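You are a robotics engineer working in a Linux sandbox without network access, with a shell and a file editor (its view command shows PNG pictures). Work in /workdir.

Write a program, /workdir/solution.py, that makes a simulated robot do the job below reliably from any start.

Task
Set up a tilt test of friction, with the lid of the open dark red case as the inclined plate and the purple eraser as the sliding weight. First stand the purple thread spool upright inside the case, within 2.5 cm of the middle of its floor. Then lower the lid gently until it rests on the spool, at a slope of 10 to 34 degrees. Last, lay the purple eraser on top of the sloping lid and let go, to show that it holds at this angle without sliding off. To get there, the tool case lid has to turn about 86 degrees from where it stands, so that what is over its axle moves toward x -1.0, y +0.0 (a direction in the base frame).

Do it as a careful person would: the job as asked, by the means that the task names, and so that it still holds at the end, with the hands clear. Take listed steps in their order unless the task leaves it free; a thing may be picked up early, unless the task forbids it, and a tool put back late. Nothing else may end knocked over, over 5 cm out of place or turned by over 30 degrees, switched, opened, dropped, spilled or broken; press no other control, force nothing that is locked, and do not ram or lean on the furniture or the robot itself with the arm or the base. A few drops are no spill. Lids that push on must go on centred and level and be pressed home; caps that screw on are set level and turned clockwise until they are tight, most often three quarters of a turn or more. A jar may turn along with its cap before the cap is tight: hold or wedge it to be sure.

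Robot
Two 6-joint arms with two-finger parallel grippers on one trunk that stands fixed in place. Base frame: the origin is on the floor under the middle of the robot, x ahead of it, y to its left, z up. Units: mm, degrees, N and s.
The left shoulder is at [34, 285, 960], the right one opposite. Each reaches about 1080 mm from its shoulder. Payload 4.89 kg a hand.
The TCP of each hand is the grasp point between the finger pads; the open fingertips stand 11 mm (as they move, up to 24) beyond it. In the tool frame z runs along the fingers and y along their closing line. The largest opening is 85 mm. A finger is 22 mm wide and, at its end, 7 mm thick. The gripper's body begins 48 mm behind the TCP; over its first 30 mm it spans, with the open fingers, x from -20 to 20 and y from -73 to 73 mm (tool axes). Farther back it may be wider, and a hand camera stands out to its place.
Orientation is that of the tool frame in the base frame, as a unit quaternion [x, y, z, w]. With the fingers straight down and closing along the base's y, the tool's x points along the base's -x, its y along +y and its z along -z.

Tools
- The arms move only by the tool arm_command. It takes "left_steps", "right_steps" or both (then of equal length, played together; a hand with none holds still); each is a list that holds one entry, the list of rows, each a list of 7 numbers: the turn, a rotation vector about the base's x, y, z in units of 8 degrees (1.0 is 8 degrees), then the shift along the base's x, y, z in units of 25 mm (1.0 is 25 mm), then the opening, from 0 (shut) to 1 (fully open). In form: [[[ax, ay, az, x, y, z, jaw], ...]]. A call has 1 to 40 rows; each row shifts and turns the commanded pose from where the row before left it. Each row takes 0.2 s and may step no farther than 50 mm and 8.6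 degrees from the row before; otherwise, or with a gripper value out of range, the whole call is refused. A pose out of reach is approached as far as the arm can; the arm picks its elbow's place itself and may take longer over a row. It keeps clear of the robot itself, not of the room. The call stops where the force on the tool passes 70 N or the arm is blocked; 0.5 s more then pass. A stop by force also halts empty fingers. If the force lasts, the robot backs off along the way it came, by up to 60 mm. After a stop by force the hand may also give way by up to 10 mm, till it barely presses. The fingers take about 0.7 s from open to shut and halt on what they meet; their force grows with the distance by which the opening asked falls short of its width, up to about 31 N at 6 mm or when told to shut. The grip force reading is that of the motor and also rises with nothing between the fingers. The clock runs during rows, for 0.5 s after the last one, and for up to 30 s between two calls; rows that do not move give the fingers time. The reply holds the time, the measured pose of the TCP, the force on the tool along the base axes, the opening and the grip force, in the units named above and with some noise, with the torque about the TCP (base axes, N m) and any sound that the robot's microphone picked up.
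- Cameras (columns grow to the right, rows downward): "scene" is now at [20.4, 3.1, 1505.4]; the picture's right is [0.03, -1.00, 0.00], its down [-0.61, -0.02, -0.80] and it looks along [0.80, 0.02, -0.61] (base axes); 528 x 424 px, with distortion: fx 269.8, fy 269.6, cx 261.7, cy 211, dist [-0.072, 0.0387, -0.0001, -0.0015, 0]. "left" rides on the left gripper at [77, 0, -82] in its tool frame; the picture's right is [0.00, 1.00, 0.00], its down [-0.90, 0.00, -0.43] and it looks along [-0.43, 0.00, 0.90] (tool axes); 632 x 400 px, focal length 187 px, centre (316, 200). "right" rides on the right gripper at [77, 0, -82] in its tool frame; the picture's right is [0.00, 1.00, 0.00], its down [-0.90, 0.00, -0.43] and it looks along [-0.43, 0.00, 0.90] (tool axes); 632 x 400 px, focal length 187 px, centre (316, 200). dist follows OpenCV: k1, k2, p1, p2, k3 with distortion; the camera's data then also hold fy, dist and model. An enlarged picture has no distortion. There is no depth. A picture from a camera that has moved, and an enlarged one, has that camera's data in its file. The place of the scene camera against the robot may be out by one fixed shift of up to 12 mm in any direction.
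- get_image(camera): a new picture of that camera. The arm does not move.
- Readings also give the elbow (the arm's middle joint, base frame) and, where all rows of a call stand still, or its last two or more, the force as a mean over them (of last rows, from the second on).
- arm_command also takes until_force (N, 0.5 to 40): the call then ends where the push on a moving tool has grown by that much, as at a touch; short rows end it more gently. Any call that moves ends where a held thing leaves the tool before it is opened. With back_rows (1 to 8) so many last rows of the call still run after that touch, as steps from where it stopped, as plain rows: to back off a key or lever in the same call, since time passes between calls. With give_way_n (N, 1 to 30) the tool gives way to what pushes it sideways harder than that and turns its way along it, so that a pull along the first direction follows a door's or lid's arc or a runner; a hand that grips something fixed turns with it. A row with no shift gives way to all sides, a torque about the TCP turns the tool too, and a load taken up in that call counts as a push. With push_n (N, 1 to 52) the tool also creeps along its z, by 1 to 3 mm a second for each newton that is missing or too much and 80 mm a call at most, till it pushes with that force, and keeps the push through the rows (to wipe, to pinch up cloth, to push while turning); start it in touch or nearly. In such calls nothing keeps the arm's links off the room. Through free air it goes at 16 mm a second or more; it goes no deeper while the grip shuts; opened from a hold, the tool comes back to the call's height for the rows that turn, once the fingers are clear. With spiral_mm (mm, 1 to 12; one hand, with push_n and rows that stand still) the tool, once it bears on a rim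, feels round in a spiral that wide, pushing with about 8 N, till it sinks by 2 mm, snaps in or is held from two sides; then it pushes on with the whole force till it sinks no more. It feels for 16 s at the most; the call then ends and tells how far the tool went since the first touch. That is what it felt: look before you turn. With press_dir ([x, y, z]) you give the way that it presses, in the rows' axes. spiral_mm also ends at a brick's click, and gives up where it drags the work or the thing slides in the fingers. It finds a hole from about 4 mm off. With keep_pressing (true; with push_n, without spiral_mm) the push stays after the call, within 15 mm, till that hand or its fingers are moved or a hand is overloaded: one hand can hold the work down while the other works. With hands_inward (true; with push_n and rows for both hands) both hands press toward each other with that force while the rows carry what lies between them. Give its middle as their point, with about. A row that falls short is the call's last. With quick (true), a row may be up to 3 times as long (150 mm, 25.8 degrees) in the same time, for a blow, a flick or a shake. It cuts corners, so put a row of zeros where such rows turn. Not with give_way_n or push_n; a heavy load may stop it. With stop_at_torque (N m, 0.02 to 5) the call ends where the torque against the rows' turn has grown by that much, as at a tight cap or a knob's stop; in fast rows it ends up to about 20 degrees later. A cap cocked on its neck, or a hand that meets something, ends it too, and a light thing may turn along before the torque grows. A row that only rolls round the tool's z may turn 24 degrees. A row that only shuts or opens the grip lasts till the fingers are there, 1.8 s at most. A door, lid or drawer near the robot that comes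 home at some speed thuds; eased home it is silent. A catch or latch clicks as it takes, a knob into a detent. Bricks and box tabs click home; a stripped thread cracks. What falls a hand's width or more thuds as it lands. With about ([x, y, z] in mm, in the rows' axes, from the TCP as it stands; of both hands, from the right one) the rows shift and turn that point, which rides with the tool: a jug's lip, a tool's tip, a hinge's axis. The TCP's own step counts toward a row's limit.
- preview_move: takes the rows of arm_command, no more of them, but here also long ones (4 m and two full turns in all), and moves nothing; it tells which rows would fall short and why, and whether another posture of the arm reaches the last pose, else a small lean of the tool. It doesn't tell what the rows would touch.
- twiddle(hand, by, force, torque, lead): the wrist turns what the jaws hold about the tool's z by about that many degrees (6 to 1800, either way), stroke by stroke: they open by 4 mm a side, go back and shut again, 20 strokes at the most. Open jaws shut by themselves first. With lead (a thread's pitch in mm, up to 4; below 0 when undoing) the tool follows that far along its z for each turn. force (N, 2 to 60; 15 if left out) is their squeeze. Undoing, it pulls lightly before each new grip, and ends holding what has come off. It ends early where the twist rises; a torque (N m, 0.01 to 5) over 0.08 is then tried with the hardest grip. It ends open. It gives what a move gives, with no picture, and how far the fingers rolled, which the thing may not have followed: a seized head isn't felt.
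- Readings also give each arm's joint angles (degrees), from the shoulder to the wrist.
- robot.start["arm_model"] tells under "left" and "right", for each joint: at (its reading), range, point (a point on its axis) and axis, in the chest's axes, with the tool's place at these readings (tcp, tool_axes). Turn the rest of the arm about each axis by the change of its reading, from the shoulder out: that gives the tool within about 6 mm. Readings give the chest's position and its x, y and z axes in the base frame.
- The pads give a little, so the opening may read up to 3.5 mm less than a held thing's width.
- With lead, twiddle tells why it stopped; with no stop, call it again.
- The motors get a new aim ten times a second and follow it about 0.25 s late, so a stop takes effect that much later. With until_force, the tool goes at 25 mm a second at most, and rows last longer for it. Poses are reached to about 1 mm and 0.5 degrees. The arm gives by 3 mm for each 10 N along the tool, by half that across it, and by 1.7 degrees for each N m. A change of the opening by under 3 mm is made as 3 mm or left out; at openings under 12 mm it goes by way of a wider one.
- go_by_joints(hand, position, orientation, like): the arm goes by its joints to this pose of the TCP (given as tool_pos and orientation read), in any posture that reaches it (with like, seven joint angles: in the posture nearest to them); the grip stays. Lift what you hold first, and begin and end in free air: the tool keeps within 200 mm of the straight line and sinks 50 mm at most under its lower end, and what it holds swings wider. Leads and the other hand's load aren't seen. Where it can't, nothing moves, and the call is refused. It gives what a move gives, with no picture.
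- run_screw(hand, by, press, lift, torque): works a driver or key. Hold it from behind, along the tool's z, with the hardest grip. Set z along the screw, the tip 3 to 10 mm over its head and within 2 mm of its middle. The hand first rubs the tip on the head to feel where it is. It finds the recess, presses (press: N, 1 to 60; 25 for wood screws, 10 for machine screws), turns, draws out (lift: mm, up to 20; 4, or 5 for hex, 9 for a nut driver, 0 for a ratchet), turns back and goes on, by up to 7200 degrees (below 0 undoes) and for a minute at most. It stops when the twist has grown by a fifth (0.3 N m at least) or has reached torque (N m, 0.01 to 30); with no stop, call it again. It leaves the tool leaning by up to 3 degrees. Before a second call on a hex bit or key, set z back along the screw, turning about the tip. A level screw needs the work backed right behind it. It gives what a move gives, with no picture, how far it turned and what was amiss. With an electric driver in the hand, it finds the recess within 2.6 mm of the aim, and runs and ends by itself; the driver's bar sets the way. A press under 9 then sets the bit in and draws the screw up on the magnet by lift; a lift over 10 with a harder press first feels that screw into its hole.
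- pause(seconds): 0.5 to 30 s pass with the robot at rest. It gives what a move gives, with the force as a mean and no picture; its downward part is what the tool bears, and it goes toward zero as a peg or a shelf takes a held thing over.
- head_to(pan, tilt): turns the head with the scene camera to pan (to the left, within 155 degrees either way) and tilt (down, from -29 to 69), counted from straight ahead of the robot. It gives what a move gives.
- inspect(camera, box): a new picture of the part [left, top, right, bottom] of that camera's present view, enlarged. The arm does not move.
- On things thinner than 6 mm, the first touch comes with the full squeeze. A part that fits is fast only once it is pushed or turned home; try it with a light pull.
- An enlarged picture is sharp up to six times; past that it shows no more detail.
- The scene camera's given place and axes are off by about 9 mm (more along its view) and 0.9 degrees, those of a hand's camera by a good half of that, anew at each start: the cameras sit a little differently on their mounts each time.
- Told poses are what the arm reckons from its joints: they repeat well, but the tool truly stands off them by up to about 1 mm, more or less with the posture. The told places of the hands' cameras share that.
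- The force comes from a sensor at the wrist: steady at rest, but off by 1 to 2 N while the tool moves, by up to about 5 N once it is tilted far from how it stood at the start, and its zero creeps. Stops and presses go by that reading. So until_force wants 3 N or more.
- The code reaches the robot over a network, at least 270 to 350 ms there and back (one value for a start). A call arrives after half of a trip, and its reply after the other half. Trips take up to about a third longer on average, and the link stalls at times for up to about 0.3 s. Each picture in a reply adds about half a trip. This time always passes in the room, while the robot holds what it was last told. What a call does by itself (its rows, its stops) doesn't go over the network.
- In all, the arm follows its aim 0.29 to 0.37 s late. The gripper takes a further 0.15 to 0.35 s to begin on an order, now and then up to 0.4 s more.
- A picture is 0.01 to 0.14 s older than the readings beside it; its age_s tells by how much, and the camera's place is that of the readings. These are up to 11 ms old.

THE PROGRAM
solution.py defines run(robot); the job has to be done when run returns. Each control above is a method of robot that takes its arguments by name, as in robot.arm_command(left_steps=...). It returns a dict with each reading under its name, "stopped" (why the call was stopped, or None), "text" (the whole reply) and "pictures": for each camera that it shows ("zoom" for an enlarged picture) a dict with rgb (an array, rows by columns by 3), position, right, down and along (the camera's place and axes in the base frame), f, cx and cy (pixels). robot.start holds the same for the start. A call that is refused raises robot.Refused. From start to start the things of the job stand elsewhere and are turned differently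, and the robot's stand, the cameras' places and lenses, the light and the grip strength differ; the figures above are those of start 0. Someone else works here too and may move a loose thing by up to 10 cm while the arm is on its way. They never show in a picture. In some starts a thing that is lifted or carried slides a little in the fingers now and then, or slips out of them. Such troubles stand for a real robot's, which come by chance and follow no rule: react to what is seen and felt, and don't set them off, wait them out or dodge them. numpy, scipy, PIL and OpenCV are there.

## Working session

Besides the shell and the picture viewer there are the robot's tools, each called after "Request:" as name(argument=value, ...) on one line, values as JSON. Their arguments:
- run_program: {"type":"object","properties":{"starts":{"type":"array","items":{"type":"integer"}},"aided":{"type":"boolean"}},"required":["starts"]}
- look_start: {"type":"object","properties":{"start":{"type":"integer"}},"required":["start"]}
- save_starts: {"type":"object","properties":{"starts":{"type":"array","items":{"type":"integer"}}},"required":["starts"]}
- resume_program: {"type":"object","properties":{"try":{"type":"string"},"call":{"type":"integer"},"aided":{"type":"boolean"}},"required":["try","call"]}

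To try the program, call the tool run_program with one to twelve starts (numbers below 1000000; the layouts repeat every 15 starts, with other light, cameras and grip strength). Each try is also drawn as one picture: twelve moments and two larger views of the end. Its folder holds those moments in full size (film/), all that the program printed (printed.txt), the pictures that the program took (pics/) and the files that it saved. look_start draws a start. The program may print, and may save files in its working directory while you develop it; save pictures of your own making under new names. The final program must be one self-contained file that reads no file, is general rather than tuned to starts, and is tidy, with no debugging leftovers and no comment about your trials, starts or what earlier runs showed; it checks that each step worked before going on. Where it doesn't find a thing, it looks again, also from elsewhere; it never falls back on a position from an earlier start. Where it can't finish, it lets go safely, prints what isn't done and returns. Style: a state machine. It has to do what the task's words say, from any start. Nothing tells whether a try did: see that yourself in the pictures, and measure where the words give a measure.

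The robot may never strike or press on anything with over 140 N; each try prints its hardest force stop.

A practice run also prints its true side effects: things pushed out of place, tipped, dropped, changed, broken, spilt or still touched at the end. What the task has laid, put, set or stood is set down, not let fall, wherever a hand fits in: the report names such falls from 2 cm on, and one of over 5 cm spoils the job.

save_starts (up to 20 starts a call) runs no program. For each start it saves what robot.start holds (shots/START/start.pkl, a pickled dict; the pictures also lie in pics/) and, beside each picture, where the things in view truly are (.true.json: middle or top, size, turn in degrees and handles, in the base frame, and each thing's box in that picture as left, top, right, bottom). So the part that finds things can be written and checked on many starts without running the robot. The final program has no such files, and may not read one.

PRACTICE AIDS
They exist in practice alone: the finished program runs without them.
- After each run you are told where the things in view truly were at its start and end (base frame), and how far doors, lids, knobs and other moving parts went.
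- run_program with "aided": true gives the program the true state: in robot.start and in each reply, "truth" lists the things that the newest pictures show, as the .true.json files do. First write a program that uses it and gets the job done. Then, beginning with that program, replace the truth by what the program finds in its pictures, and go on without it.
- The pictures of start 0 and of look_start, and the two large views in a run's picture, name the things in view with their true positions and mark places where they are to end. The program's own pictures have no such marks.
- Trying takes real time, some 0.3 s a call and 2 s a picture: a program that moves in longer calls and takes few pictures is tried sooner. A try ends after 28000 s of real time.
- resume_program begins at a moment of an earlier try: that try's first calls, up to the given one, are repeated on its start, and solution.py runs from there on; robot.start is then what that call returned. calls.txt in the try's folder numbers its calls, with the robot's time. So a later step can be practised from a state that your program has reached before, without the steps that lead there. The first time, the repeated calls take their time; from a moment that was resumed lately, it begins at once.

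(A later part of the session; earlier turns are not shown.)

```bash
cd /workdir/dev && ls && cat s1_geometry.py s2_models.py
```

```text
e1.py
e2.py
e3.py
e4.py
lib.py
mont.py
mt.pkl
p1_base.py
p2_calib.py
s1_geometry.py
s2_models.py
s3_vision.py
t1.py
t2.py
t3.py
t4.py
t5.py
t6.py
t7.py
util.py
"""Tilt test of friction: prop the case's lid on the spool and lay the eraser on it.

Units are mm, degrees and N. A frame is a 4 x 4 matrix; unless said otherwise it
is given in the robot's base frame. The job itself is the state machine `Job`.
"""
import itertools
from collections import Counter
from dataclasses import dataclass, replace
from enum import Enum

import cv2
import numpy as np
from scipy.ndimage import map_coordinates
from scipy.optimize import least_squares, minimize
from scipy.spatial.transform import Rotation

# ------------------------------------------------------------------ geometry

X, Y, Z = np.eye(3)


def turn(axis, degrees=1.0):
    return Rotation.from_rotvec(np.asarray(axis, float) * degrees, degrees=True).as_matrix()


def turn_between(start, end):
    """The rotation vector that takes the axes of one frame to those of another."""
    return Rotation.from_matrix(end[:3, :3] @ start[:3, :3].T).as_rotvec(degrees=True)


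def frame(origin=(0, 0, 0), axes=np.eye(3)):
    result = np.eye(4)
    result[:3, :3], result[:3, 3] = axes, origin
    return result


def place(pose):
    return pose[:3, 3]


def shifted(pose, shift):
    return frame(place(pose) + shift, pose[:3, :3])


def backed(pose, distance):
    """A tool pose drawn back along the fingers."""
    return pose @ frame(-distance * Z)


def apply(pose, points):
    return np.asarray(points, float) @ pose[:3, :3].T + place(pose)


def unapply(pose, points):
    return (np.asarray(points, float) - place(pose)) @ pose[:3, :3]


def norm(vector):
    return np.linalg.norm(vector, axis=-1)


def unit(vector):
    return vector / np.maximum(norm(vector), 1e-9)[..., None]


def ramp(value, low, high):
    return np.clip((value - low) / (high - low), 0, 1)


def block(xs, ys, zs):
    return np.array(list(itertools.product(xs, ys, zs)), float)


def layer(outline, z):
    return np.c_[outline, np.full(len(outline), float(z))]


def rings(*radii_and_heights, count=24):
    angles = np.linspace(0, 2 * np.pi, count, endpoint=False)
    circle = np.c_[np.cos(angles), np.sin(angles)]
    return np.vstack([layer(radius * circle, z) for radius, z in radii_and_heights])


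DOWN = turn(Y, 180)


def attitude(pose):
    """A tool's lean from straight down (rotation vector) and its yaw."""
    fingers = pose[:3, 2]
    lean = unit(np.cross(-Z, fingers)) * np.degrees(np.arccos(np.clip(-fingers[2], -1, 1)))
    flat = turn(-lean) @ pose[:3, :3] @ DOWN
    return lean, np.degrees(np.arctan2(flat[1, 0], flat[0, 0]))


def blend(start, end, count):
    """Tool poses from after start up to end; the yaw never wraps round the wrist's stop."""
    ends = [np.r_[place(pose), attitude(pose)[0], attitude(pose)[1]] for pose in (start, end)]
    return [frame(v[:3], turn(v[3:6]) @ turn(Z, v[6]) @ DOWN) for v in np.linspace(*ends, count + 1)[1:]]


# ------------------------------------------------------------------ the things' shapes

HALF_OUTLINE = np.array([
    [-87.4, 20], [-86.5, 60], [-84.6, 100], [-81.4, 145], [-77.0, 160], [-72.3, 172.2], [-66.3, 179.5],
    [-58.0, 180.7], [0.0, 176.1], [30.0, 172.7], [70.0, 164.5], [78.5, 156.6], [82.1, 148], [83.2, 125]])
OUTLINE = np.vstack([HALF_OUTLINE, HALF_OUTLINE[::-1] * [1, -1]])
OUTLINE_NORMALS = unit(np.roll(OUTLINE, -1, axis=0) - OUTLINE)[:, ::-1] * [-1, 1]
FLOOR_Z, RIM_Z, HINGE_X = 3.0, 22.0, 88.0
LID_SKIRT, LID_LINING, LID_PANEL, LID_TOP = 8.0, 10.2, 13.2, 15.0  # heights over the lid's rim


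def outside_outline(points):
    """How far points lie outside the outline of the case or lid (below 0 inside)."""
    return np.max(points[..., :2] @ OUTLINE_NORMALS.T - np.sum(OUTLINE * OUTLINE_NORMALS, axis=1), axis=-1)


@dataclass(frozen=True)
class Case:
    """The case's middle on the table, its turn and its lid's angle."""
    x: float
    y: float
    z: float
    yaw: float
    angle: float

    @property
    def base(self):
        """On the table under the middle of the floor, x toward the hinge."""
        return frame([self.x, self.y, self.z], turn(Z, self.yaw))

    @property
    def lid(self):
        """In the middle of the lid's rim, z out of its top."""
        return self.base @ frame([HINGE_X, 0, RIM_Z], turn(Y, self.angle)) @ frame([-HINGE_X, 0, 0])

    def solids(self):
        tray = np.vstack([layer(OUTLINE, RIM_Z), layer(OUTLINE, 1)])
        lid = np.vstack([layer(OUTLINE, 0), layer(OUTLINE, LID_SKIRT), layer(OUTLINE * [0.92, 0.96], LID_TOP)])
        return apply(self.base, tray), apply(self.lid, lid)

    def clearance(self, points):
        """The least distance of any of these points from the walls and the lid."""
        tray, lid = unapply(self.base, points), unapply(self.lid, points)
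        walls = np.c_[np.abs(outside_outline(tray) + 2) - 2, tray[:, 2] - RIM_Z]
        plate = np.c_[outside_outline(lid) - 3, np.abs(lid[:, 2] - LID_TOP / 2) - LID_TOP / 2]
        return float(norm(np.maximum(np.vstack([walls, plate]), 0)).min())

    def shift_from(self, other):
        return float(norm(np.vstack(self.solids()) - np.vstack(other.solids())).max())


@dataclass(frozen=True, eq=False)
class Stance:
    """A way for a thing to rest on a surface."""
    axes: np.ndarray   # the thing's axes in those of the surface
    height: float      # of its middle
    period: float      # the turn after which it looks the same; 0 if it is round
    grips: tuple       # (direction of closing in degrees, width there, cost)
    leans: tuple       # of the hand about the closing line, toward its camera
    slides: tuple      # of the grip along the thing
    tip_gap: float     # from the fingertips down to the surface


@dataclass(frozen=True, eq=False)
class Shape:
    """A purple and white thing: a stack of convex parts along one of its axes."""
    name: str
    axis: int
    parts: tuple
    stances: tuple

    @property
    def corners(self):
        return np.vstack([corners for corners, _ in self.parts])


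PURPLE, WHITE = 1, 2
SPOOL_RADIUS, SPOOL_HEIGHT = 14.0, 43.0
UPRIGHT = Stance(np.eye(3), SPOOL_HEIGHT / 2, 0, tuple((way, 28, 0) for way in range(0, 180, 15)),
                 (0, 15, -15), (0,), 8.0)
LYING = Stance(turn(Y, 90), SPOOL_RADIUS, 180, ((90, 27, 0),), (32, 24), (0,), 2.5)
FLAT = Stance(np.eye(3), 6.0, 360, ((90, 22, 0), (0, 61, 60)), (0, 7, 14, -14, 28, -28), (0, -9, 9, -18, 18), 1.0)
ON_EDGE = Stance(turn(X, 90), 11.0, 360, ((90, 12, 0), (0, 61, 60)), FLAT.leans, FLAT.slides, 3.0)
SPOOL = Shape("spool", 2, (
    (rings((13.8, -21.3), (13.8, -18), (12.6, -15.5)), WHITE),
    (rings((12.8, -15.5), (12.8, 15.5)), PURPLE),
    (rings((12.6, 15.5), (13.8, 18), (13.8, 21.3)), WHITE)), (UPRIGHT, LYING))
ERASER = Shape("eraser", 0, (
    (block((-30.5, -29.5), (-10.5, 10.5), (-5.6, 5.6)), WHITE),
    (block((-29.5, 9), (-11, 11), (-6, 6)), PURPLE),
    (block((9, 30.5), (-10.5, 10.5), (-5.6, 5.6)), WHITE)), (FLAT, ON_EDGE))


@dataclass(frozen=True, eq=False)
class Sighting:
    """A thing at rest; `foot` lies on its surface, under its middle."""
    shape: Shape
    stance: Stance
    surface: str
    foot: np.ndarray
    quality: float

    @property
    def pose(self):
        return self.foot @ frame(self.stance.height * Z, self.stance.axes)

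    def shift_from(self, other):
        """How far the middle or the ends have gone since another sighting."""
        if self.stance is not other.stance:
            return np.inf
        swing = norm(np.cross(self.foot[:3, 0], other.foot[:3, 0])) if self.stance.period else 0
        return float(norm(place(self.foot) - place(other.foot)) + 20 * swing)


def slope_on_spool(offset):
    """The lid's angle on a spool that stands so far from the floor's middle toward the hinge."""
    run, rise = HINGE_X - offset - SPOOL_RADIUS, FLOOR_Z + SPOOL_HEIGHT - RIM_Z
    return np.degrees(np.arctan2(rise, run) - np.arcsin(LID_LINING / np.hypot(run, rise)))


# ------------------------------------------------------------------ the gripper's shape

WIDEST = 85.0


def tip_reach(opening):
    """How far the fingertips stand beyond the TCP."""
    return float(np.interp(opening, [0, 22, 42, 55, 70, 85], [24.5, 24.3, 22.4, 20.2, 16.4, 11.3]))


def gripper_solids(opening):
    """Convex pieces that enclose the fingers and the palm (tool frame)."""
    y, z = opening / 2, tip_reach(opening)
    finger = [
        block((-11, 11), (y, y + 7.5), (z, z - 38)),
        block((-9, 9), (y + 6, y + 16), (z - 12, z - 44)),
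        np.vstack([block((-19, 19), (y + 1, y + 20), (z - 37, z - 48)), block((-20, 20), (4, 22), (-72, -84))]),
        np.vstack([block((-14, 14), (y + 14, y + 33), (z - 42, z - 56)), block((-14, 14), (52, 73), (-84, -96))])]
    return finger + [piece * [1, -1, 1] for piece in finger] + [block((-32, 32), (-40, 40), (-56, -96))]


def hand_points(opening):
    """Points spread through the gripper, its camera and the wrist (tool frame)."""
    pieces = gripper_solids(opening) + [block((40, 98), (-24, 24), (-74, -115))]
    spread = [(piece[i] + piece[j]) / 2 for piece in pieces for i in range(8) for j in range(i + 1)]
    return np.vstack([spread, rings(*[(48, -back) for back in range(100, 260, 20)], count=12)])
```

```bash
cd /workdir/dev && cat s3_vision.py
```

```text
# ------------------------------------------------------------------ pictures

TABLE_TINT = np.array([0.19, -0.19])  # log red/green and log blue/green of the wood in white light


def fill(image, pixels, value):
    hull = cv2.convexHull(np.round(np.clip(pixels, -2e4, 2e4) * 16).astype(np.int32))
    cv2.fillConvexPoly(image, hull, value, shift=4)


def sample(image, pixels):
    return map_coordinates(image, [pixels[..., 1], pixels[..., 0]], order=1, mode="nearest")


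def find_edges(image, pixels, normals, reach):
    """The steepest fall of the image along each normal: its place and its strength."""
    steps = np.arange(-reach - 1, reach + 1.01, 0.25)
    profile = sample(image, pixels[:, None] + steps[:, None] * normals[:, None])
    fall, steps = profile[:, :-8] - profile[:, 8:], steps[4:-4]
    best = np.argmax(fall * (1 - 0.4 * (steps / reach) ** 2), axis=1)
    return pixels + steps[best, None] * normals, fall[np.arange(len(best)), best]


def climb(gain, start, steps, rounds=250):
    """The values near start with the highest gain."""
    simplex = np.vstack([start, start + np.diag(steps)])
    options = {"initial_simplex": simplex, "xatol": 0.1, "fatol": np.inf, "maxfev": rounds}
    return minimize(lambda values: -gain(values), start, method="Nelder-Mead", options=options).x


class View:
    """A picture without distortion, with the frame of its camera."""

    def __init__(self, picture, mount=np.eye(4), cast=(0.0, 0.0)):
        self.rgb = np.asarray(picture["rgb"], np.float32)
        axes = np.array([picture[key] for key in ("right", "down", "along")], float).T
        self.pose = frame(picture["position"], axes) @ mount
        self.f = float(picture["f"])
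        self.centre = np.array([picture["cx"], picture["cy"]], float) - 0.5
        self.hidden = np.zeros(self.rgb.shape[:2], np.uint8)
        self.smooth = cv2.GaussianBlur(self.rgb, (0, 0), 0.8)
        red, self.light, blue = np.log(self.smooth + 6).transpose(2, 0, 1)
        self.red, self.blue = red - self.light - float(cast[0]), blue - self.light - float(cast[1])

    def project(self, points):
        local = unapply(self.pose, points)
        return self.centre + self.f * local[..., :2] / np.maximum(local[..., 2:], 5.0)

    def scale_at(self, point):
        """Pixels to the mm."""
        return self.f / max(unapply(self.pose, point)[2], 5.0)

    def on_plane(self, pixel, plane, height=0.0):
        """Where a pixel's ray passes at some height over a plane, in that plane's frame."""
        eye = unapply(plane, place(self.pose))
        ray = plane[:3, :3].T @ self.pose[:3, :3] @ np.r_[(pixel - self.centre) / self.f, 1]
        return eye + ray * (height - eye[2]) / min(ray[2], -1e-3)

    def hide(self, solids):
        for corners in solids:
            fill(self.hidden, self.project(corners), 1)

    def shows(self, pixels):
        near_hidden = cv2.dilate(self.hidden, np.ones((9, 9), np.uint8))
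        return map_coordinates(near_hidden, [pixels[..., 1], pixels[..., 0]], order=0, cval=1) == 0

    def cast_over_wood(self, pixels):
        """The colour cast that is left in the picture, given pixels on the bare table."""
        return np.array([np.median(sample(image, pixels)) for image in (self.red, self.blue)]) - TABLE_TINT

    def dark_red(self):
        return np.minimum.reduce([ramp(self.red + self.blue, 0.25, 0.55), ramp(self.red - self.blue, -0.05, 0.15),
                                  ramp(self.red, 0.25, 0.45)])

    def purple(self):
        return np.minimum.reduce([ramp(self.blue - 0.85 * self.red, 0.02, 0.14), ramp(self.red, 0.02, 0.12),
                                  ramp(self.smooth[..., 2] - self.smooth[..., 1], 8, 22), ramp(self.blue, 0.1, 0.26)])

    def white(self):
        return np.minimum.reduce([ramp(np.abs(self.red - self.blue), 0.3, 0.18), ramp(self.light, 3.3, 3.8),
                                  ramp(np.abs(self.red + self.blue), 0.4, 0.2)])


def fit_mount(view, tool, opening):
    """The correction to a hand camera's told frame, from how it sees its own open pads."""
    y, z = opening / 2, tip_reach(opening)
    lines = [([x, y, z], X, Z) for x in np.linspace(-6, 6, 10)]
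    lines += [([-10.7, y, z - back], Z, -X) for back in np.linspace(5, 30, 16)]
    lines += [([9.6, y + out, z - 1.4], Y, X + Z) for out in np.linspace(2, 5.5, 6)]
    lines += [(np.multiply(point, [1, -1, 1]), along, out) for point, along, out in lines]
    points, along, out = (np.array(column, float) for column in zip(*lines))
    points, along, out = apply(tool, points), apply(tool, points + along), apply(tool, points + out)
    pixels = view.project(points)
    normals = unit(view.project(along) - pixels)[:, ::-1] * [1, -1]
    normals *= np.sign(np.sum(normals * (view.project(out) - pixels), axis=1))[:, None]

    dark = -np.sqrt(view.smooth[..., 0])
    soft = cv2.GaussianBlur(dark, (0, 0), 2.5)
    across = np.arange(-15, 15.1, 1.5)
    shifts = block(across, across, np.arange(-32, 32.1, 2))
    tried = view.project(points - (shifts @ view.pose[:3, :3].T)[:, None])
    contrast = np.minimum(sample(soft, tried - 5 * normals) - sample(soft, tried + 5 * normals), 5)
    best = np.r_[shifts[np.argmax(contrast.sum(axis=1))], 0, 0, 0]

    def seen(values):
        return view.project(apply(view.pose, unapply(view.pose @ frame(values[:3], turn(values[3:])), points)))

    def misses(values):
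        return np.r_[np.sum((seen(values) - edges) * normals, axis=1), 8 * values[3:]]

    for reach in (8, 4, 3):
        edges, strength = find_edges(dark, seen(best), normals, reach)
        best = least_squares(misses, best, loss="soft_l1", f_scale=0.7).x
    agree = (np.abs(misses(best)[:-3]) < 1.2) & (strength > 0.3)
    return frame(best[:3], turn(best[3:])) if agree.mean() > 0.8 else None


def case_silhouette(view, case):
    """Points on the visible outline of the case, as weights of its corners, and their normals."""
    solids = [view.project(solid).astype(np.float32) for solid in case.solids()]
    pixels, weights, normals = np.vstack(solids), [], []
    for first, own, other in ((0, *solids), (len(solids[0]), *solids[::-1])):
        hull, cover = first + cv2.convexHull(own, returnPoints=False).ravel(), cv2.convexHull(other)
        for a, b in zip(hull, np.roll(hull, -1)):
            run = pixels[b] - pixels[a]
            count = min(int(norm(run) / 5 + 0.5), 40)
            for share in (np.arange(count) + 0.5) / max(count, 1):
                if cv2.pointPolygonTest(cover, (pixels[a] + share * run).tolist(), True) < -1:
                    weights.append(np.bincount([a, b], [1 - share, share], len(pixels)))
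                    normals.append(unit(run)[::-1] * [1, -1])
    weights, normals = np.reshape(weights, (-1, len(pixels))), np.reshape(normals, (-1, 2))
    shown = view.shows(weights @ pixels)
    return weights[shown], normals[shown]


def fit_case(view, guess, **doubts):
    """The case as this view shows it, or None. Doubts name the free values and how unsure each is."""
    names, spreads = list(doubts), np.array(list(doubts.values()), float)
    start = np.array([getattr(guess, name) for name in names])
    red = view.dark_red()
    reward = (2 * red - 1) * (view.hidden == 0)
    relief = np.clip(view.red + view.blue, 0, 0.8) - view.light

    def case(values):
        return replace(guess, **dict(zip(names, values)))

    def cover(values):
        mask = np.zeros_like(view.hidden)
        for solid in case(values).solids():
            fill(mask, view.project(solid), 1)
        return mask

    def outline(values):
        return weights @ view.project(np.vstack(case(values).solids()))

    def misses(values):
        return np.r_[np.sum((outline(values) - edges) * normals, axis=1) * sharp, 3 * (values - start) / spreads]

    best = climb(lambda values: np.sum(reward * cover(values)), start, spreads, rounds=200)
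    for reach in (8, 4, 3):
        weights, normals = case_silhouette(view, case(best))
        if len(weights) < 30:
            return None
        edges, strength = find_edges(relief, outline(best), normals, reach)
        sharp = strength > 0.2
        best = least_squares(misses, best, loss="cauchy", f_scale=reach / 4).x
    agree = np.mean(sharp & (np.abs(misses(best)[:len(sharp)]) < 2.5))
    redness = np.mean(red[(cover(best) > 0) & (view.hidden == 0)])
    global DBG; DBG = agree, redness, len(sharp)
    return case(best) if agree > 0.6 and redness > 0.45 else None


def spot_case(view):
    """A first guess of the open case: the largest dark red patch, its distance told by its width."""
    patches = cv2.morphologyEx((view.dark_red() > 0.5).astype(np.uint8), cv2.MORPH_CLOSE, np.ones((3, 3)))
    patches = cv2.morphologyEx(patches, cv2.MORPH_OPEN, np.ones((7, 7)))
    count, _, stats, centres = cv2.connectedComponentsWithStats(cv2.dilate(patches, np.ones((9, 1))))
    if count < 2:
        return None
    index = 1 + np.argmax(stats[1:, cv2.CC_STAT_AREA])
    depth = view.f * np.ptp(OUTLINE[:, 1]) / stats[index, cv2.CC_STAT_WIDTH]
    x, y, z = apply(view.pose, depth * np.r_[(centres[index] - view.centre) / view.f, 1])
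    return Case(x - 60, y, z - 60, 0.0, 105.0) if depth < 2000 else None


class Patch:
    """The part of a view round one point, for matching a thing's colours against it."""
    SCALE, SIZE = 2.0, 240

    def __init__(self, view, point):
        self.view = view
        self.zoom = self.SCALE / view.scale_at(point)
        self.offset = self.SIZE / 2 - self.zoom * view.project(point)
        self.shown = self.cut((view.hidden == 0).astype(np.float32))
        lettering = cv2.getStructuringElement(cv2.MORPH_ELLIPSE, (13, 13))
        self.purple = cv2.morphologyEx(self.cut(view.purple()) * self.shown, cv2.MORPH_CLOSE, lettering)
        self.white = np.minimum(self.cut(view.white()), 1 - self.purple)
        self.rewards = {PURPLE: (2 * self.purple - 1) * self.shown, WHITE: (self.white - 0.5) * self.shown}

    def cut(self, image):
        return cv2.warpAffine(image, np.c_[self.zoom * np.eye(2), self.offset], (self.SIZE, self.SIZE))

    def draw(self, shape, pose):
        eye = unapply(pose, place(self.view.pose))[shape.axis]
        labels = np.zeros((self.SIZE, self.SIZE), np.uint8)

        def distance(part):
            span = part[0][:, shape.axis]
            return max(span.min() - eye, eye - span.max())

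        for corners, colour in sorted(shape.parts, key=distance, reverse=True):
            fill(labels, self.zoom * self.view.project(apply(pose, corners)) + self.offset, colour)
        return labels

    def gain(self, shape, pose):
        labels = self.draw(shape, pose)
        return float(sum(reward[labels == colour].sum() for colour, reward in self.rewards.items()))

    def quality(self, shape, pose):
        """From 0 to 1: how well the thing in this pose explains the colours."""
        labels = self.draw(shape, pose)
        purple, white = (labels == PURPLE) * self.shown, (labels == WHITE) * self.shown
        near = cv2.dilate(labels, np.ones((41, 41))) > 0
        overlap = np.sum(purple * self.purple) / (np.maximum(purple, self.purple * self.shown)[near].sum() + 20)
        return float(overlap * (0.7 + 0.3 * np.sum(white * self.white) / (white.sum() + 1)))


def fit_resting(view, shape, pixel, surface, plane):
    """The best way for the thing to rest on this plane with its purple at this pixel."""
    patch, fits = Patch(view, apply(plane, view.on_plane(pixel, plane, 12))), []
    for stance in shape.stances:
        def sighting(values, stance=stance):
            foot = plane @ frame([*values[:2], 0], turn(Z, values[2] if stance.period else 0))
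            return Sighting(shape, stance, surface, foot, 0.0)

        def gain(values):
            return patch.gain(shape, sighting(values).pose)

        middle = view.on_plane(pixel, plane, stance.height)
        to_purple = stance.axes @ shape.parts[1][0].mean(axis=0)
        starts = [np.r_[(middle - turn(Z, yaw) @ to_purple)[:2], yaw] for yaw in range(0, stance.period or 1, 15)]
        rough = [climb(gain, start, [3, 3, 8], rounds=30) for start in sorted(starts, key=gain)[-4:]]
        best = climb(gain, max(rough, key=gain), [2, 2, 4], rounds=120)
        fits.append((gain(best), sighting(best)))
    found = max(fits, key=lambda fit: fit[0])[1]
    return replace(found, quality=patch.quality(shape, found.pose))


def surface_at(view, pixel, case):
    """The name and frame of the surface that a small thing at this pixel rests on."""
    if case.angle < 45 and outside_outline(view.on_plane(pixel, case.lid, LID_PANEL + 8)) < 0:
        return "lid", case.lid @ frame(LID_PANEL * Z)
    if outside_outline(view.on_plane(pixel, case.base, RIM_Z)) < 0:
        return "floor", case.base @ frame(FLOOR_Z * Z)
    return "table", case.base


def find_things(view, shape, case):
    """Sightings of this shape within the arms' part of the table, best first."""
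    mask = ((view.purple() > 0.5) & (view.hidden == 0)).astype(np.uint8)
    _, _, stats, centres = cv2.connectedComponentsWithStats(cv2.morphologyEx(mask, cv2.MORPH_CLOSE, np.ones((3, 3))))
    found = []
    for index in 1 + np.argsort(-stats[1:, cv2.CC_STAT_AREA])[:8]:
        surface, plane = surface_at(view, centres[index], case)
        point = apply(plane, view.on_plane(centres[index], plane, 12))
        area = stats[index, cv2.CC_STAT_AREA] / view.scale_at(point) ** 2
        if not (60 < area < 3500 and 300 < point[0] < 1000 and abs(point[1]) < 750):
            continue
        fits = {kind: fit_resting(view, kind, centres[index], surface, plane) for kind in (SPOOL, ERASER)}
        if fits[shape].quality > max(0.45, max(fit.quality for fit in fits.values()) - 0.03):
            found.append(fits[shape])
    return sorted(found, key=lambda sighting: -sighting.quality)


def fit_held(view, shape, tool, held):
    """The held thing's frame in the tool's, allowing for a slide between the pads; None if unseen."""
    patch = Patch(view, place(tool @ held))

    def slid(values):
        return frame(place(held) + values[:3], turn(Y, values[3]) @ held[:3, :3])

    def gain(values):
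        return patch.gain(shape, tool @ slid(values)) - np.abs(values) @ [4, 4, 4, 6]

    best = np.zeros(4)
    for steps in ([4, 1, 6, 8], [-2, -1, 2, -5]):
        best = climb(gain, best, steps)
    return slid(best) if patch.quality(shape, tool @ slid(best)) > 0.5 else None


def choose_spool_spot(view, case):
    """The place on the floor (case frame) with the most margin from the case's contents,
    from the edge of the allowed circle, and from too flat a lid."""
    reach = np.arange(-60, 61.0)
    grid = block(reach, reach, [FLOOR_Z + 3]).reshape(len(reach), len(reach), 3)
    pixels = view.project(apply(case.base, grid))
    light = sample(view.light, pixels)
    taken = (sample(view.dark_red(), pixels) < 0.3) | (light > np.median(light) + 1.1)
    taken = cv2.morphologyEx((taken & view.shows(pixels)).astype(np.uint8), cv2.MORPH_OPEN, np.ones((3, 3)))
    room = cv2.distanceTransform(1 - taken, cv2.DIST_L2, 5) - SPOOL_RADIUS
    margin = np.minimum.reduce([room, SPOT_TOLERANCE - norm(grid[..., :2]),
                                4.2 * (slope_on_spool(grid[..., 0]) - SLOPES[0])])
    return grid.reshape(-1, 3)[np.argmax(margin), :2]
```

```bash
cd /workdir/dev && cat lib.py e4.py t7.py util.py mont.py
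```

```text
import numpy as np, cv2, pickle
from scipy.spatial.transform import Rotation as Rot
DOWN = np.diag([-1.0, 1.0, -1.0])
def rot(ax, deg): return Rot.from_euler(ax, deg, degrees=True).as_matrix()
class R:
    def __init__(s, robot):
        s.r = robot; s.last = robot.start; s.jaw = {h: min(1.0, s.last[h+'_grip_width']/85) for h in ('left','right')}
    def pose(s, h):
        return np.array(s.last[h+'_tool_pos'], float), Rot.from_quat(s.last[h+'_orientation']).as_matrix()
    def rows(s, h, way, step=40, turn=7.5, jaw=None):
        p, M = s.pose(h); rows = []
        if jaw is not None: s.jaw[h] = jaw
        for q, N in way:
            q = np.array(q, float); N = M if N is None else N
            rv = Rot.from_matrix(N @ M.T).as_rotvec(degrees=True)
            n = max(1, int(np.ceil(max(np.linalg.norm(q-p)/step, np.linalg.norm(rv)/turn))))
            rows += [[*(rv/n/8), *((q-p)/n/25), s.jaw[h]]]*n
            p, M = q, N
        return [[float(v) for v in r] for r in rows]
    def go(s, h, way, step=40, turn=7.5, jaw=None, hold=0, **kw):
        rows = s.rows(h, way, step, turn, jaw) + [[0,0,0,0,0,0,s.jaw[h]]]*hold
        for i in range(0, len(rows), 40):
            s.last = s.r.arm_command(**{h+'_steps': [rows[i:i+40]]}, **kw)
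            if s.last['stopped']: break
        L = s.last
        print(h, 't', L['time_s'], 'pos', L[h+'_tool_pos'], 'F', L[h+'_ft_force'], 'T', L[h+'_ft_torque'], 'w', L[h+'_grip_width'], L[h+'_gripper_force'], 'stop', L['stopped'])
        return L
    def preview(s, h, way):
        return s.r.preview_move(**{h+'_steps': [s.rows(h, way, 2000, 90)]})
def proj(c, P):
    d = np.atleast_2d(P) - c['position']; z = d @ c['along']; x = d @ c['right']/z; y = d @ c['down']/z
    if 'dist' in c:
        k1,k2,p1,p2,k3 = c['dist']; r2 = x*x+y*y; g = 1+k1*r2+k2*r2**2+k3*r2**3
        x, y = x*g+2*p1*x*y+p2*(r2+2*x*x), y*g+p1*(r2+2*y*y)+2*p2*x*y
    return np.c_[c['cx']+c['f']*x, c['cy']+c.get('fy', c['f'])*y]
import builtins
_f=open('out.txt','w')
def print(*a): builtins.print(*a,file=_f,flush=True)
def tip(w): return 11+np.sqrt(57.15**2-(w/2-4.9)**2)-43.05
def run(robot):
    r = R(robot); T = {}; log = []
    def upd(L):
        for t in L['truth']:
            n = t['name']
            if n == 'tool case' and 'top' not in t: continue
            if n == 'eraser' and t['centre'][1] < -90 and 767.5 < t['centre'][2] < 776: continue
            if n in ('tool case','eraser','thread spool','tool case lid'): T[n] = t
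    upd(robot.start)
    def pic(tag, cam, box=None):
        L = robot.get_image(camera=cam) if box is None else robot.inspect(camera=cam, box=[int(b) for b in box])
        upd(L); p = dict(list(L['pictures'].values())[0])
        log.append(dict(tag=tag, cam=cam, pic=p, truth=dict(T), read={k: v for k, v in r.last.items() if k not in ('pictures','truth','text')}))
    def go(*a, **k):
        L = r.go(*a, **k)
        for l in L['text'].split('\n'):
            if 'sound' in l or 'heard' in l: print('   SOUND', l)
        return L
    def st(n): print('   ', n, T[n].get('centre'), T[n].get('yaw'), T[n].get('tilt'), T[n].get('now'), T[n].get('pivot'))
    try:
        sc = robot.start['pictures']['scene']
        c = np.array(T['tool case']['top']); c[2] = 760
        def tile(tag, y):
            u, v = proj(sc, c+[-60,y,20])[0]; w = sc['f']*0.3
            pic(tag, 'scene', [u-w, v-w*.8, u+w, v+w*.8])
        for y in (-330, 0, 330): tile('tile', y)
        for h, s in (('left',1),('right',-1)):
            go(h, [(c+[-216,s*330,130], DOWN)]); pic('calib', h, [206,190,426,330]); pic('calibfull', h)
        h = 'right'
        go(h, [(c+[-60,0,160], DOWN)]); pic('case', h)
        for k in range(3):
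            sp = np.array(T['thread spool']['centre']); sp[2] = 760
            go(h, [(sp+[0,0,160], DOWN)]); pic('spool_far', h, [166,70,466,260])
            go(h, [(sp+[0,0,80], DOWN)], jaw=.65); pic('spool_near', h, [216,150,416,276]); st('thread spool')
            if np.linalg.norm(sp[:2]-T['thread spool']['centre'][:2]) < 2: break
            print('MOVED')
        go(h, [(sp+[0,0,33], DOWN)], step=5, until_force=4); pic('spool_at', h, [216,190,416,316]); st('thread spool')
        go(h, [], jaw=0, hold=1)
        go(h, [(sp+[0,0,70], DOWN)], step=15); pic('spool_held', h, [216,190,416,316]); st('thread spool')
        g = c+[10,-14,0]
        go(h, [(g+[0,0,70], DOWN)], step=20); pic('spool_held', h, [216,190,416,316]); pic('case_held', h); st('thread spool')
        if r.last[h+'_grip_width'] < 15: print('LOST'); return
        go(h, [(g+[0,0,46], DOWN)], step=5, until_force=3)
        go(h, [(g+[0,0,28], DOWN)], step=1.5, until_force=3)
        go(h, [], jaw=0.55, hold=1)
        go(h, [(g+[0,0,90], DOWN)], step=15); pic('spool_set', h, [216,150,416,276]); pic('case', h); st('thread spool')
        pv = np.array(T['tool case lid']['pivot'])
        def P(a):
            tilt = np.interp(a,[18,68,112],[64,22,22]); w = np.interp(a,[18,68,82,112],[28,24,24,46]); ov = np.interp(a,[18,68,112],[21,16,26])
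            d = np.array([-np.cos(np.radians(a)),0,np.sin(np.radians(a))]); nn = np.array([d[2],0,-d[0]])
            t = np.radians(tilt); u = np.array([np.cos(t),0,np.sin(t)]); M = rot('y',-tilt) @ rot('z', 90) @ DOWN
            return pv+[0,-92,0]+169.5*d+9*nn - w/2*u - (tip(w)-ov)*M[:,2], M, w
        def arc(a0, a1, n):
            A = np.linspace(a0,a1,n+1)[1:]; rows = r.rows(h, [P(a)[:2] for a in A])
            for row, a in zip(rows, A): row[6] = float(P(a)[2]/85)
            r.jaw[h] = rows[-1][6]
            r.last = L = robot.arm_command(right_steps=[rows], until_force=4)
            print('arc', a1, L['time_s'], L['right_tool_pos'], P(a1)[0].round(1), L['right_ft_force'], L['right_grip_width'], L['right_gripper_force'], L['right_joint angles'], L['stopped'], [k for k in L if 'sound' in k or 'heard' in k])
        p, M, w = P(112)
        go(h, [(g+[-30,-40,240], rot('z',45)@DOWN), (p-45*M[:,2]+[-20,0,20], M), (p-45*M[:,2], M)], jaw=w/85); pic('lid_pre', h)
        go(h, [(p, M)], step=5, until_force=4)
        for a0, a1, n in ((112,82,20),(82,55,18),(55,24,20),(24,5,30)):
            arc(a0, a1, n); pic('lid', h); st('tool case lid')
        p, M = r.pose(h); p = p+[1,0,4]
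        go(h, [(p, M), (p-45*M[:,2], M)], step=8); pic('lid_after', h); st('tool case lid'); st('thread spool')
        go(h, [(c+[-170,-40,80], rot('y',-50)@rot('z',90)@DOWN)], jaw=1); pic('lid_front', h)
        go(h, [(c+[-190,-150,200], rot('y',-20)@rot('z',60)@DOWN), ([520,-330,1120], DOWN)])
        h = 'left'
        go(h, [(c+[-60,0,200], DOWN)]); pic('case_shut', h)
        for k in range(3):
            er = np.array(T['eraser']['centre']); er[2] = 760; yaw = (T['eraser']['yaw']+90) % 180-90; M = rot('z', yaw)@DOWN
            go(h, [(er+[0,0,160], DOWN)]); pic('eraser_far', h, [166,70,466,260])
            go(h, [(er+[0,0,130], M), (er+[0,0,60], M)], jaw=.48); pic('eraser_near', h, [216,140,416,266]); st('eraser')
            if np.linalg.norm(er[:2]-T['eraser']['centre'][:2]) < 2: break
            print('MOVED'); go(h, [(er+[0,0,130], M)])
        go(h, [(er+[0,0,27], M)], step=5, until_force=4); pic('eraser_at', h, [216,170,416,296]); st('eraser')
        go(h, [], jaw=0, hold=1)
        go(h, [(er+[0,0,120], M)], step=15); pic('eraser_held', h, [216,170,416,296]); st('eraser')
        a = T['tool case lid']['now']; d = np.array([-np.cos(np.radians(a)),0,np.sin(np.radians(a))]); nn = np.array([d[2],0,-d[0]])
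        N = rot('y', a)@DOWN; q = pv+90*d+(27+16)*nn
        go(h, [([q[0]+6,q[1],880], N)], step=20); pic('eraser_held', h, [216,170,416,296]); pic('case_shut_held', h); st('eraser')
        if r.last[h+'_grip_width'] < 8: print('LOST'); return
        go(h, [(q+12*nn, N)], step=5, until_force=3)
        go(h, [(q-10*nn, N)], step=1.5, until_force=3)
        p = r.pose(h)[0]; print('plateau', (p-pv)@nn-27)
        go(h, [], jaw=0.5, hold=1)
        go(h, [(p+70*nn, N)], step=15); pic('eraser_set', h, [216,130,416,256]); pic('case_shut', h); st('eraser'); st('tool case lid')
        go(h, [([520,330,1120], DOWN)], jaw=1); tile('end', 0); st('eraser')
    finally:
        pickle.dump(log, open('log.pkl','wb'))
from util import *
import time,sys
SPOT_TOLERANCE=25;SLOPES=(10,34)
for f in ('s1_geometry','s2_models','s3_vision'): exec(open(f+'.py').read())
np.set_printoptions(precision=1,suppress=True,linewidth=200)
def toolof(e):
    h=e['cam']; return frame(e['read'][h+'_tool_pos'],Rotation.from_quat(e['read'][h+'_orientation']).as_matrix())
LL=logs(); CAL={}
def truecase(e):
    c=e['truth']['tool case']['top']; return Case(c[0],c[1],760,0,e['truth']['tool case lid']['now'])
for n,L in LL.items():
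    for e in L:
        if e['tag']=='calib':
            v=View(e['pic']); CAL[n,e['cam']]=(fit_mount(v,toolof(e),85.2), v.cast_over_wood(block(range(150,480,10),range(20,250,10),[0])[:,:2]))
    e=L[1]; v=View(e['pic']); CAL[n,'scene']=(np.eye(4), v.cast_over_wood(v.project(apply(truecase(e).base,block(range(-200,-120,10),range(-200,200,20),[0])))))
def viewof(n,e):
    v=View(e['pic'],*CAL[n,e['cam']])
    if e['cam']!='scene': v.hide([apply(toolof(e),s) for s in gripper_solids(e['read'][e['cam']+'_grip_width'])])
    return v
def report(R):
    for k,a in R.items():
        bad=[x for x in a if isinstance(x,str)]; a=np.array([x for x in a if not isinstance(x,str)])
        print(k,len(a),bad); 
        if len(a): print('    mean',a.mean(0),'min',a.min(0),'max',a.max(0))
if __name__=='__main__':
  R={}; rng=np.random.default_rng(0)
  for n,L in LL.items():
    cnt=Counter()
    for e in L:
        tag=e['tag']; cnt[tag]+=1; key=tag+str(cnt[tag]); T=truecase(e); t=time.time()
        if key=='tile2' or tag in('case','case_held','lid_pre','lid','lid_after','case_shut','case_shut_held','end'):
            v=viewof(n,e)
            D=dict(x=20,y=20,z=20,yaw=3) if key=='case1' else dict(x=20,y=20,z=20,yaw=3,angle=5) if key=='tile2' else dict(angle=4) if tag in ('lid','lid_after') else dict(x=8,y=8,yaw=2) if tag in ('case','case_held') else dict(x=8,y=8,yaw=2,angle=3)
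            g=replace(T,**{k:getattr(T,k)+rng.normal()*s*.7 for k,s in D.items()})
            c=fit_case(v,g,**D)
            R.setdefault(key,[]).append(n[4:]+str(np.round(DBG,2).tolist()) if c is None else [c.x-T.x,c.y-T.y,c.z-T.z,c.yaw,c.angle-T.angle,DBG[0]*100,DBG[1]*100,time.time()-t])
            if key=='case1' and c: R.setdefault('spot',[]).append(choose_spool_spot(v,c))
  report(R)
import sys,json,numpy as np,cv2
sys.path.insert(0,'/workdir/dev')
from lib import proj
from PIL import Image
def load(f):
    f=f.replace('.png','')
    c=json.load(open(f+'.json'))
    for k in ('position','right','down','along','dist'):
        if k in c: c[k]=np.array(c[k],float)
    c['rgb']=np.array(Image.open(f+'.png').convert('RGB')); return c
def rect(c,O,U,V,ur,vr,s=3,grid=20):
    us=np.arange(ur[0],ur[1],1/s);vs=np.arange(vr[0],vr[1],1/s)
    uu,vv=np.meshgrid(us,vs)
    P=np.array(O)+uu.reshape(-1,1)*np.array(U)+vv.reshape(-1,1)*np.array(V)
    p=proj(c,P).astype(np.float32).reshape(*uu.shape,2)
    im=cv2.remap(c['rgb'],p[...,0],p[...,1],cv2.INTER_CUBIC)
    im=(255*(im/255.)**.6).astype(np.uint8)
    if grid:
        for u in range(-400,400,grid):
            for v in range(-400,400,grid):
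                cv2.circle(im,(int((u-ur[0])*s),int((v-vr[0])*s)),3 if u%100==0 and v%100==0 else 1,(0,255,0),-1)
    return im
import pickle,glob
from PIL import ImageDraw
def logs(pat='007*'):
    return {d.split('/')[-2]:pickle.load(open(d,'rb')) for d in sorted(glob.glob(f'/workdir/runs/{pat}/log.pkl'))}
def sheet(ims,cols,w,out='/tmp/a.png',labels=None):
    ims=[Image.fromarray(i).convert('RGB') for i in ims]
    ims=[i.resize((w,int(i.height*w/i.width)),Image.LANCZOS) for i in ims]
    H=max(i.height for i in ims)
    M=Image.new('RGB',(w*cols,H*((len(ims)+cols-1)//cols)))
    for k,i in enumerate(ims):
        if labels: ImageDraw.Draw(i).text((2,2),str(labels[k]),fill=(0,255,0))
        M.paste(i,((k%cols)*w,(k//cols)*H))
    M.save(out)
import sys
from PIL import Image, ImageDraw
def mont(out, files, cols=3, w=None):
    ims=[Image.open(f).convert('RGB') for f in files]
    if w: ims=[i.resize((w,int(i.height*w/i.width)),Image.LANCZOS) for i in ims]
    W=max(i.width for i in ims);H=max(i.height for i in ims)
    M=Image.new('RGB',(W*cols,H*((len(ims)+cols-1)//cols)))
    for k,i in enumerate(ims):
        ImageDraw.Draw(i).text((2,2),files[k][-36:],fill=(0,255,0))
        M.paste(i,((k%cols)*W,(k//cols)*H))
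    M.save(out)
if __name__=='__main__':
    mont(sys.argv[1], sys.argv[4:], int(sys.argv[2]), int(sys.argv[3]))
```

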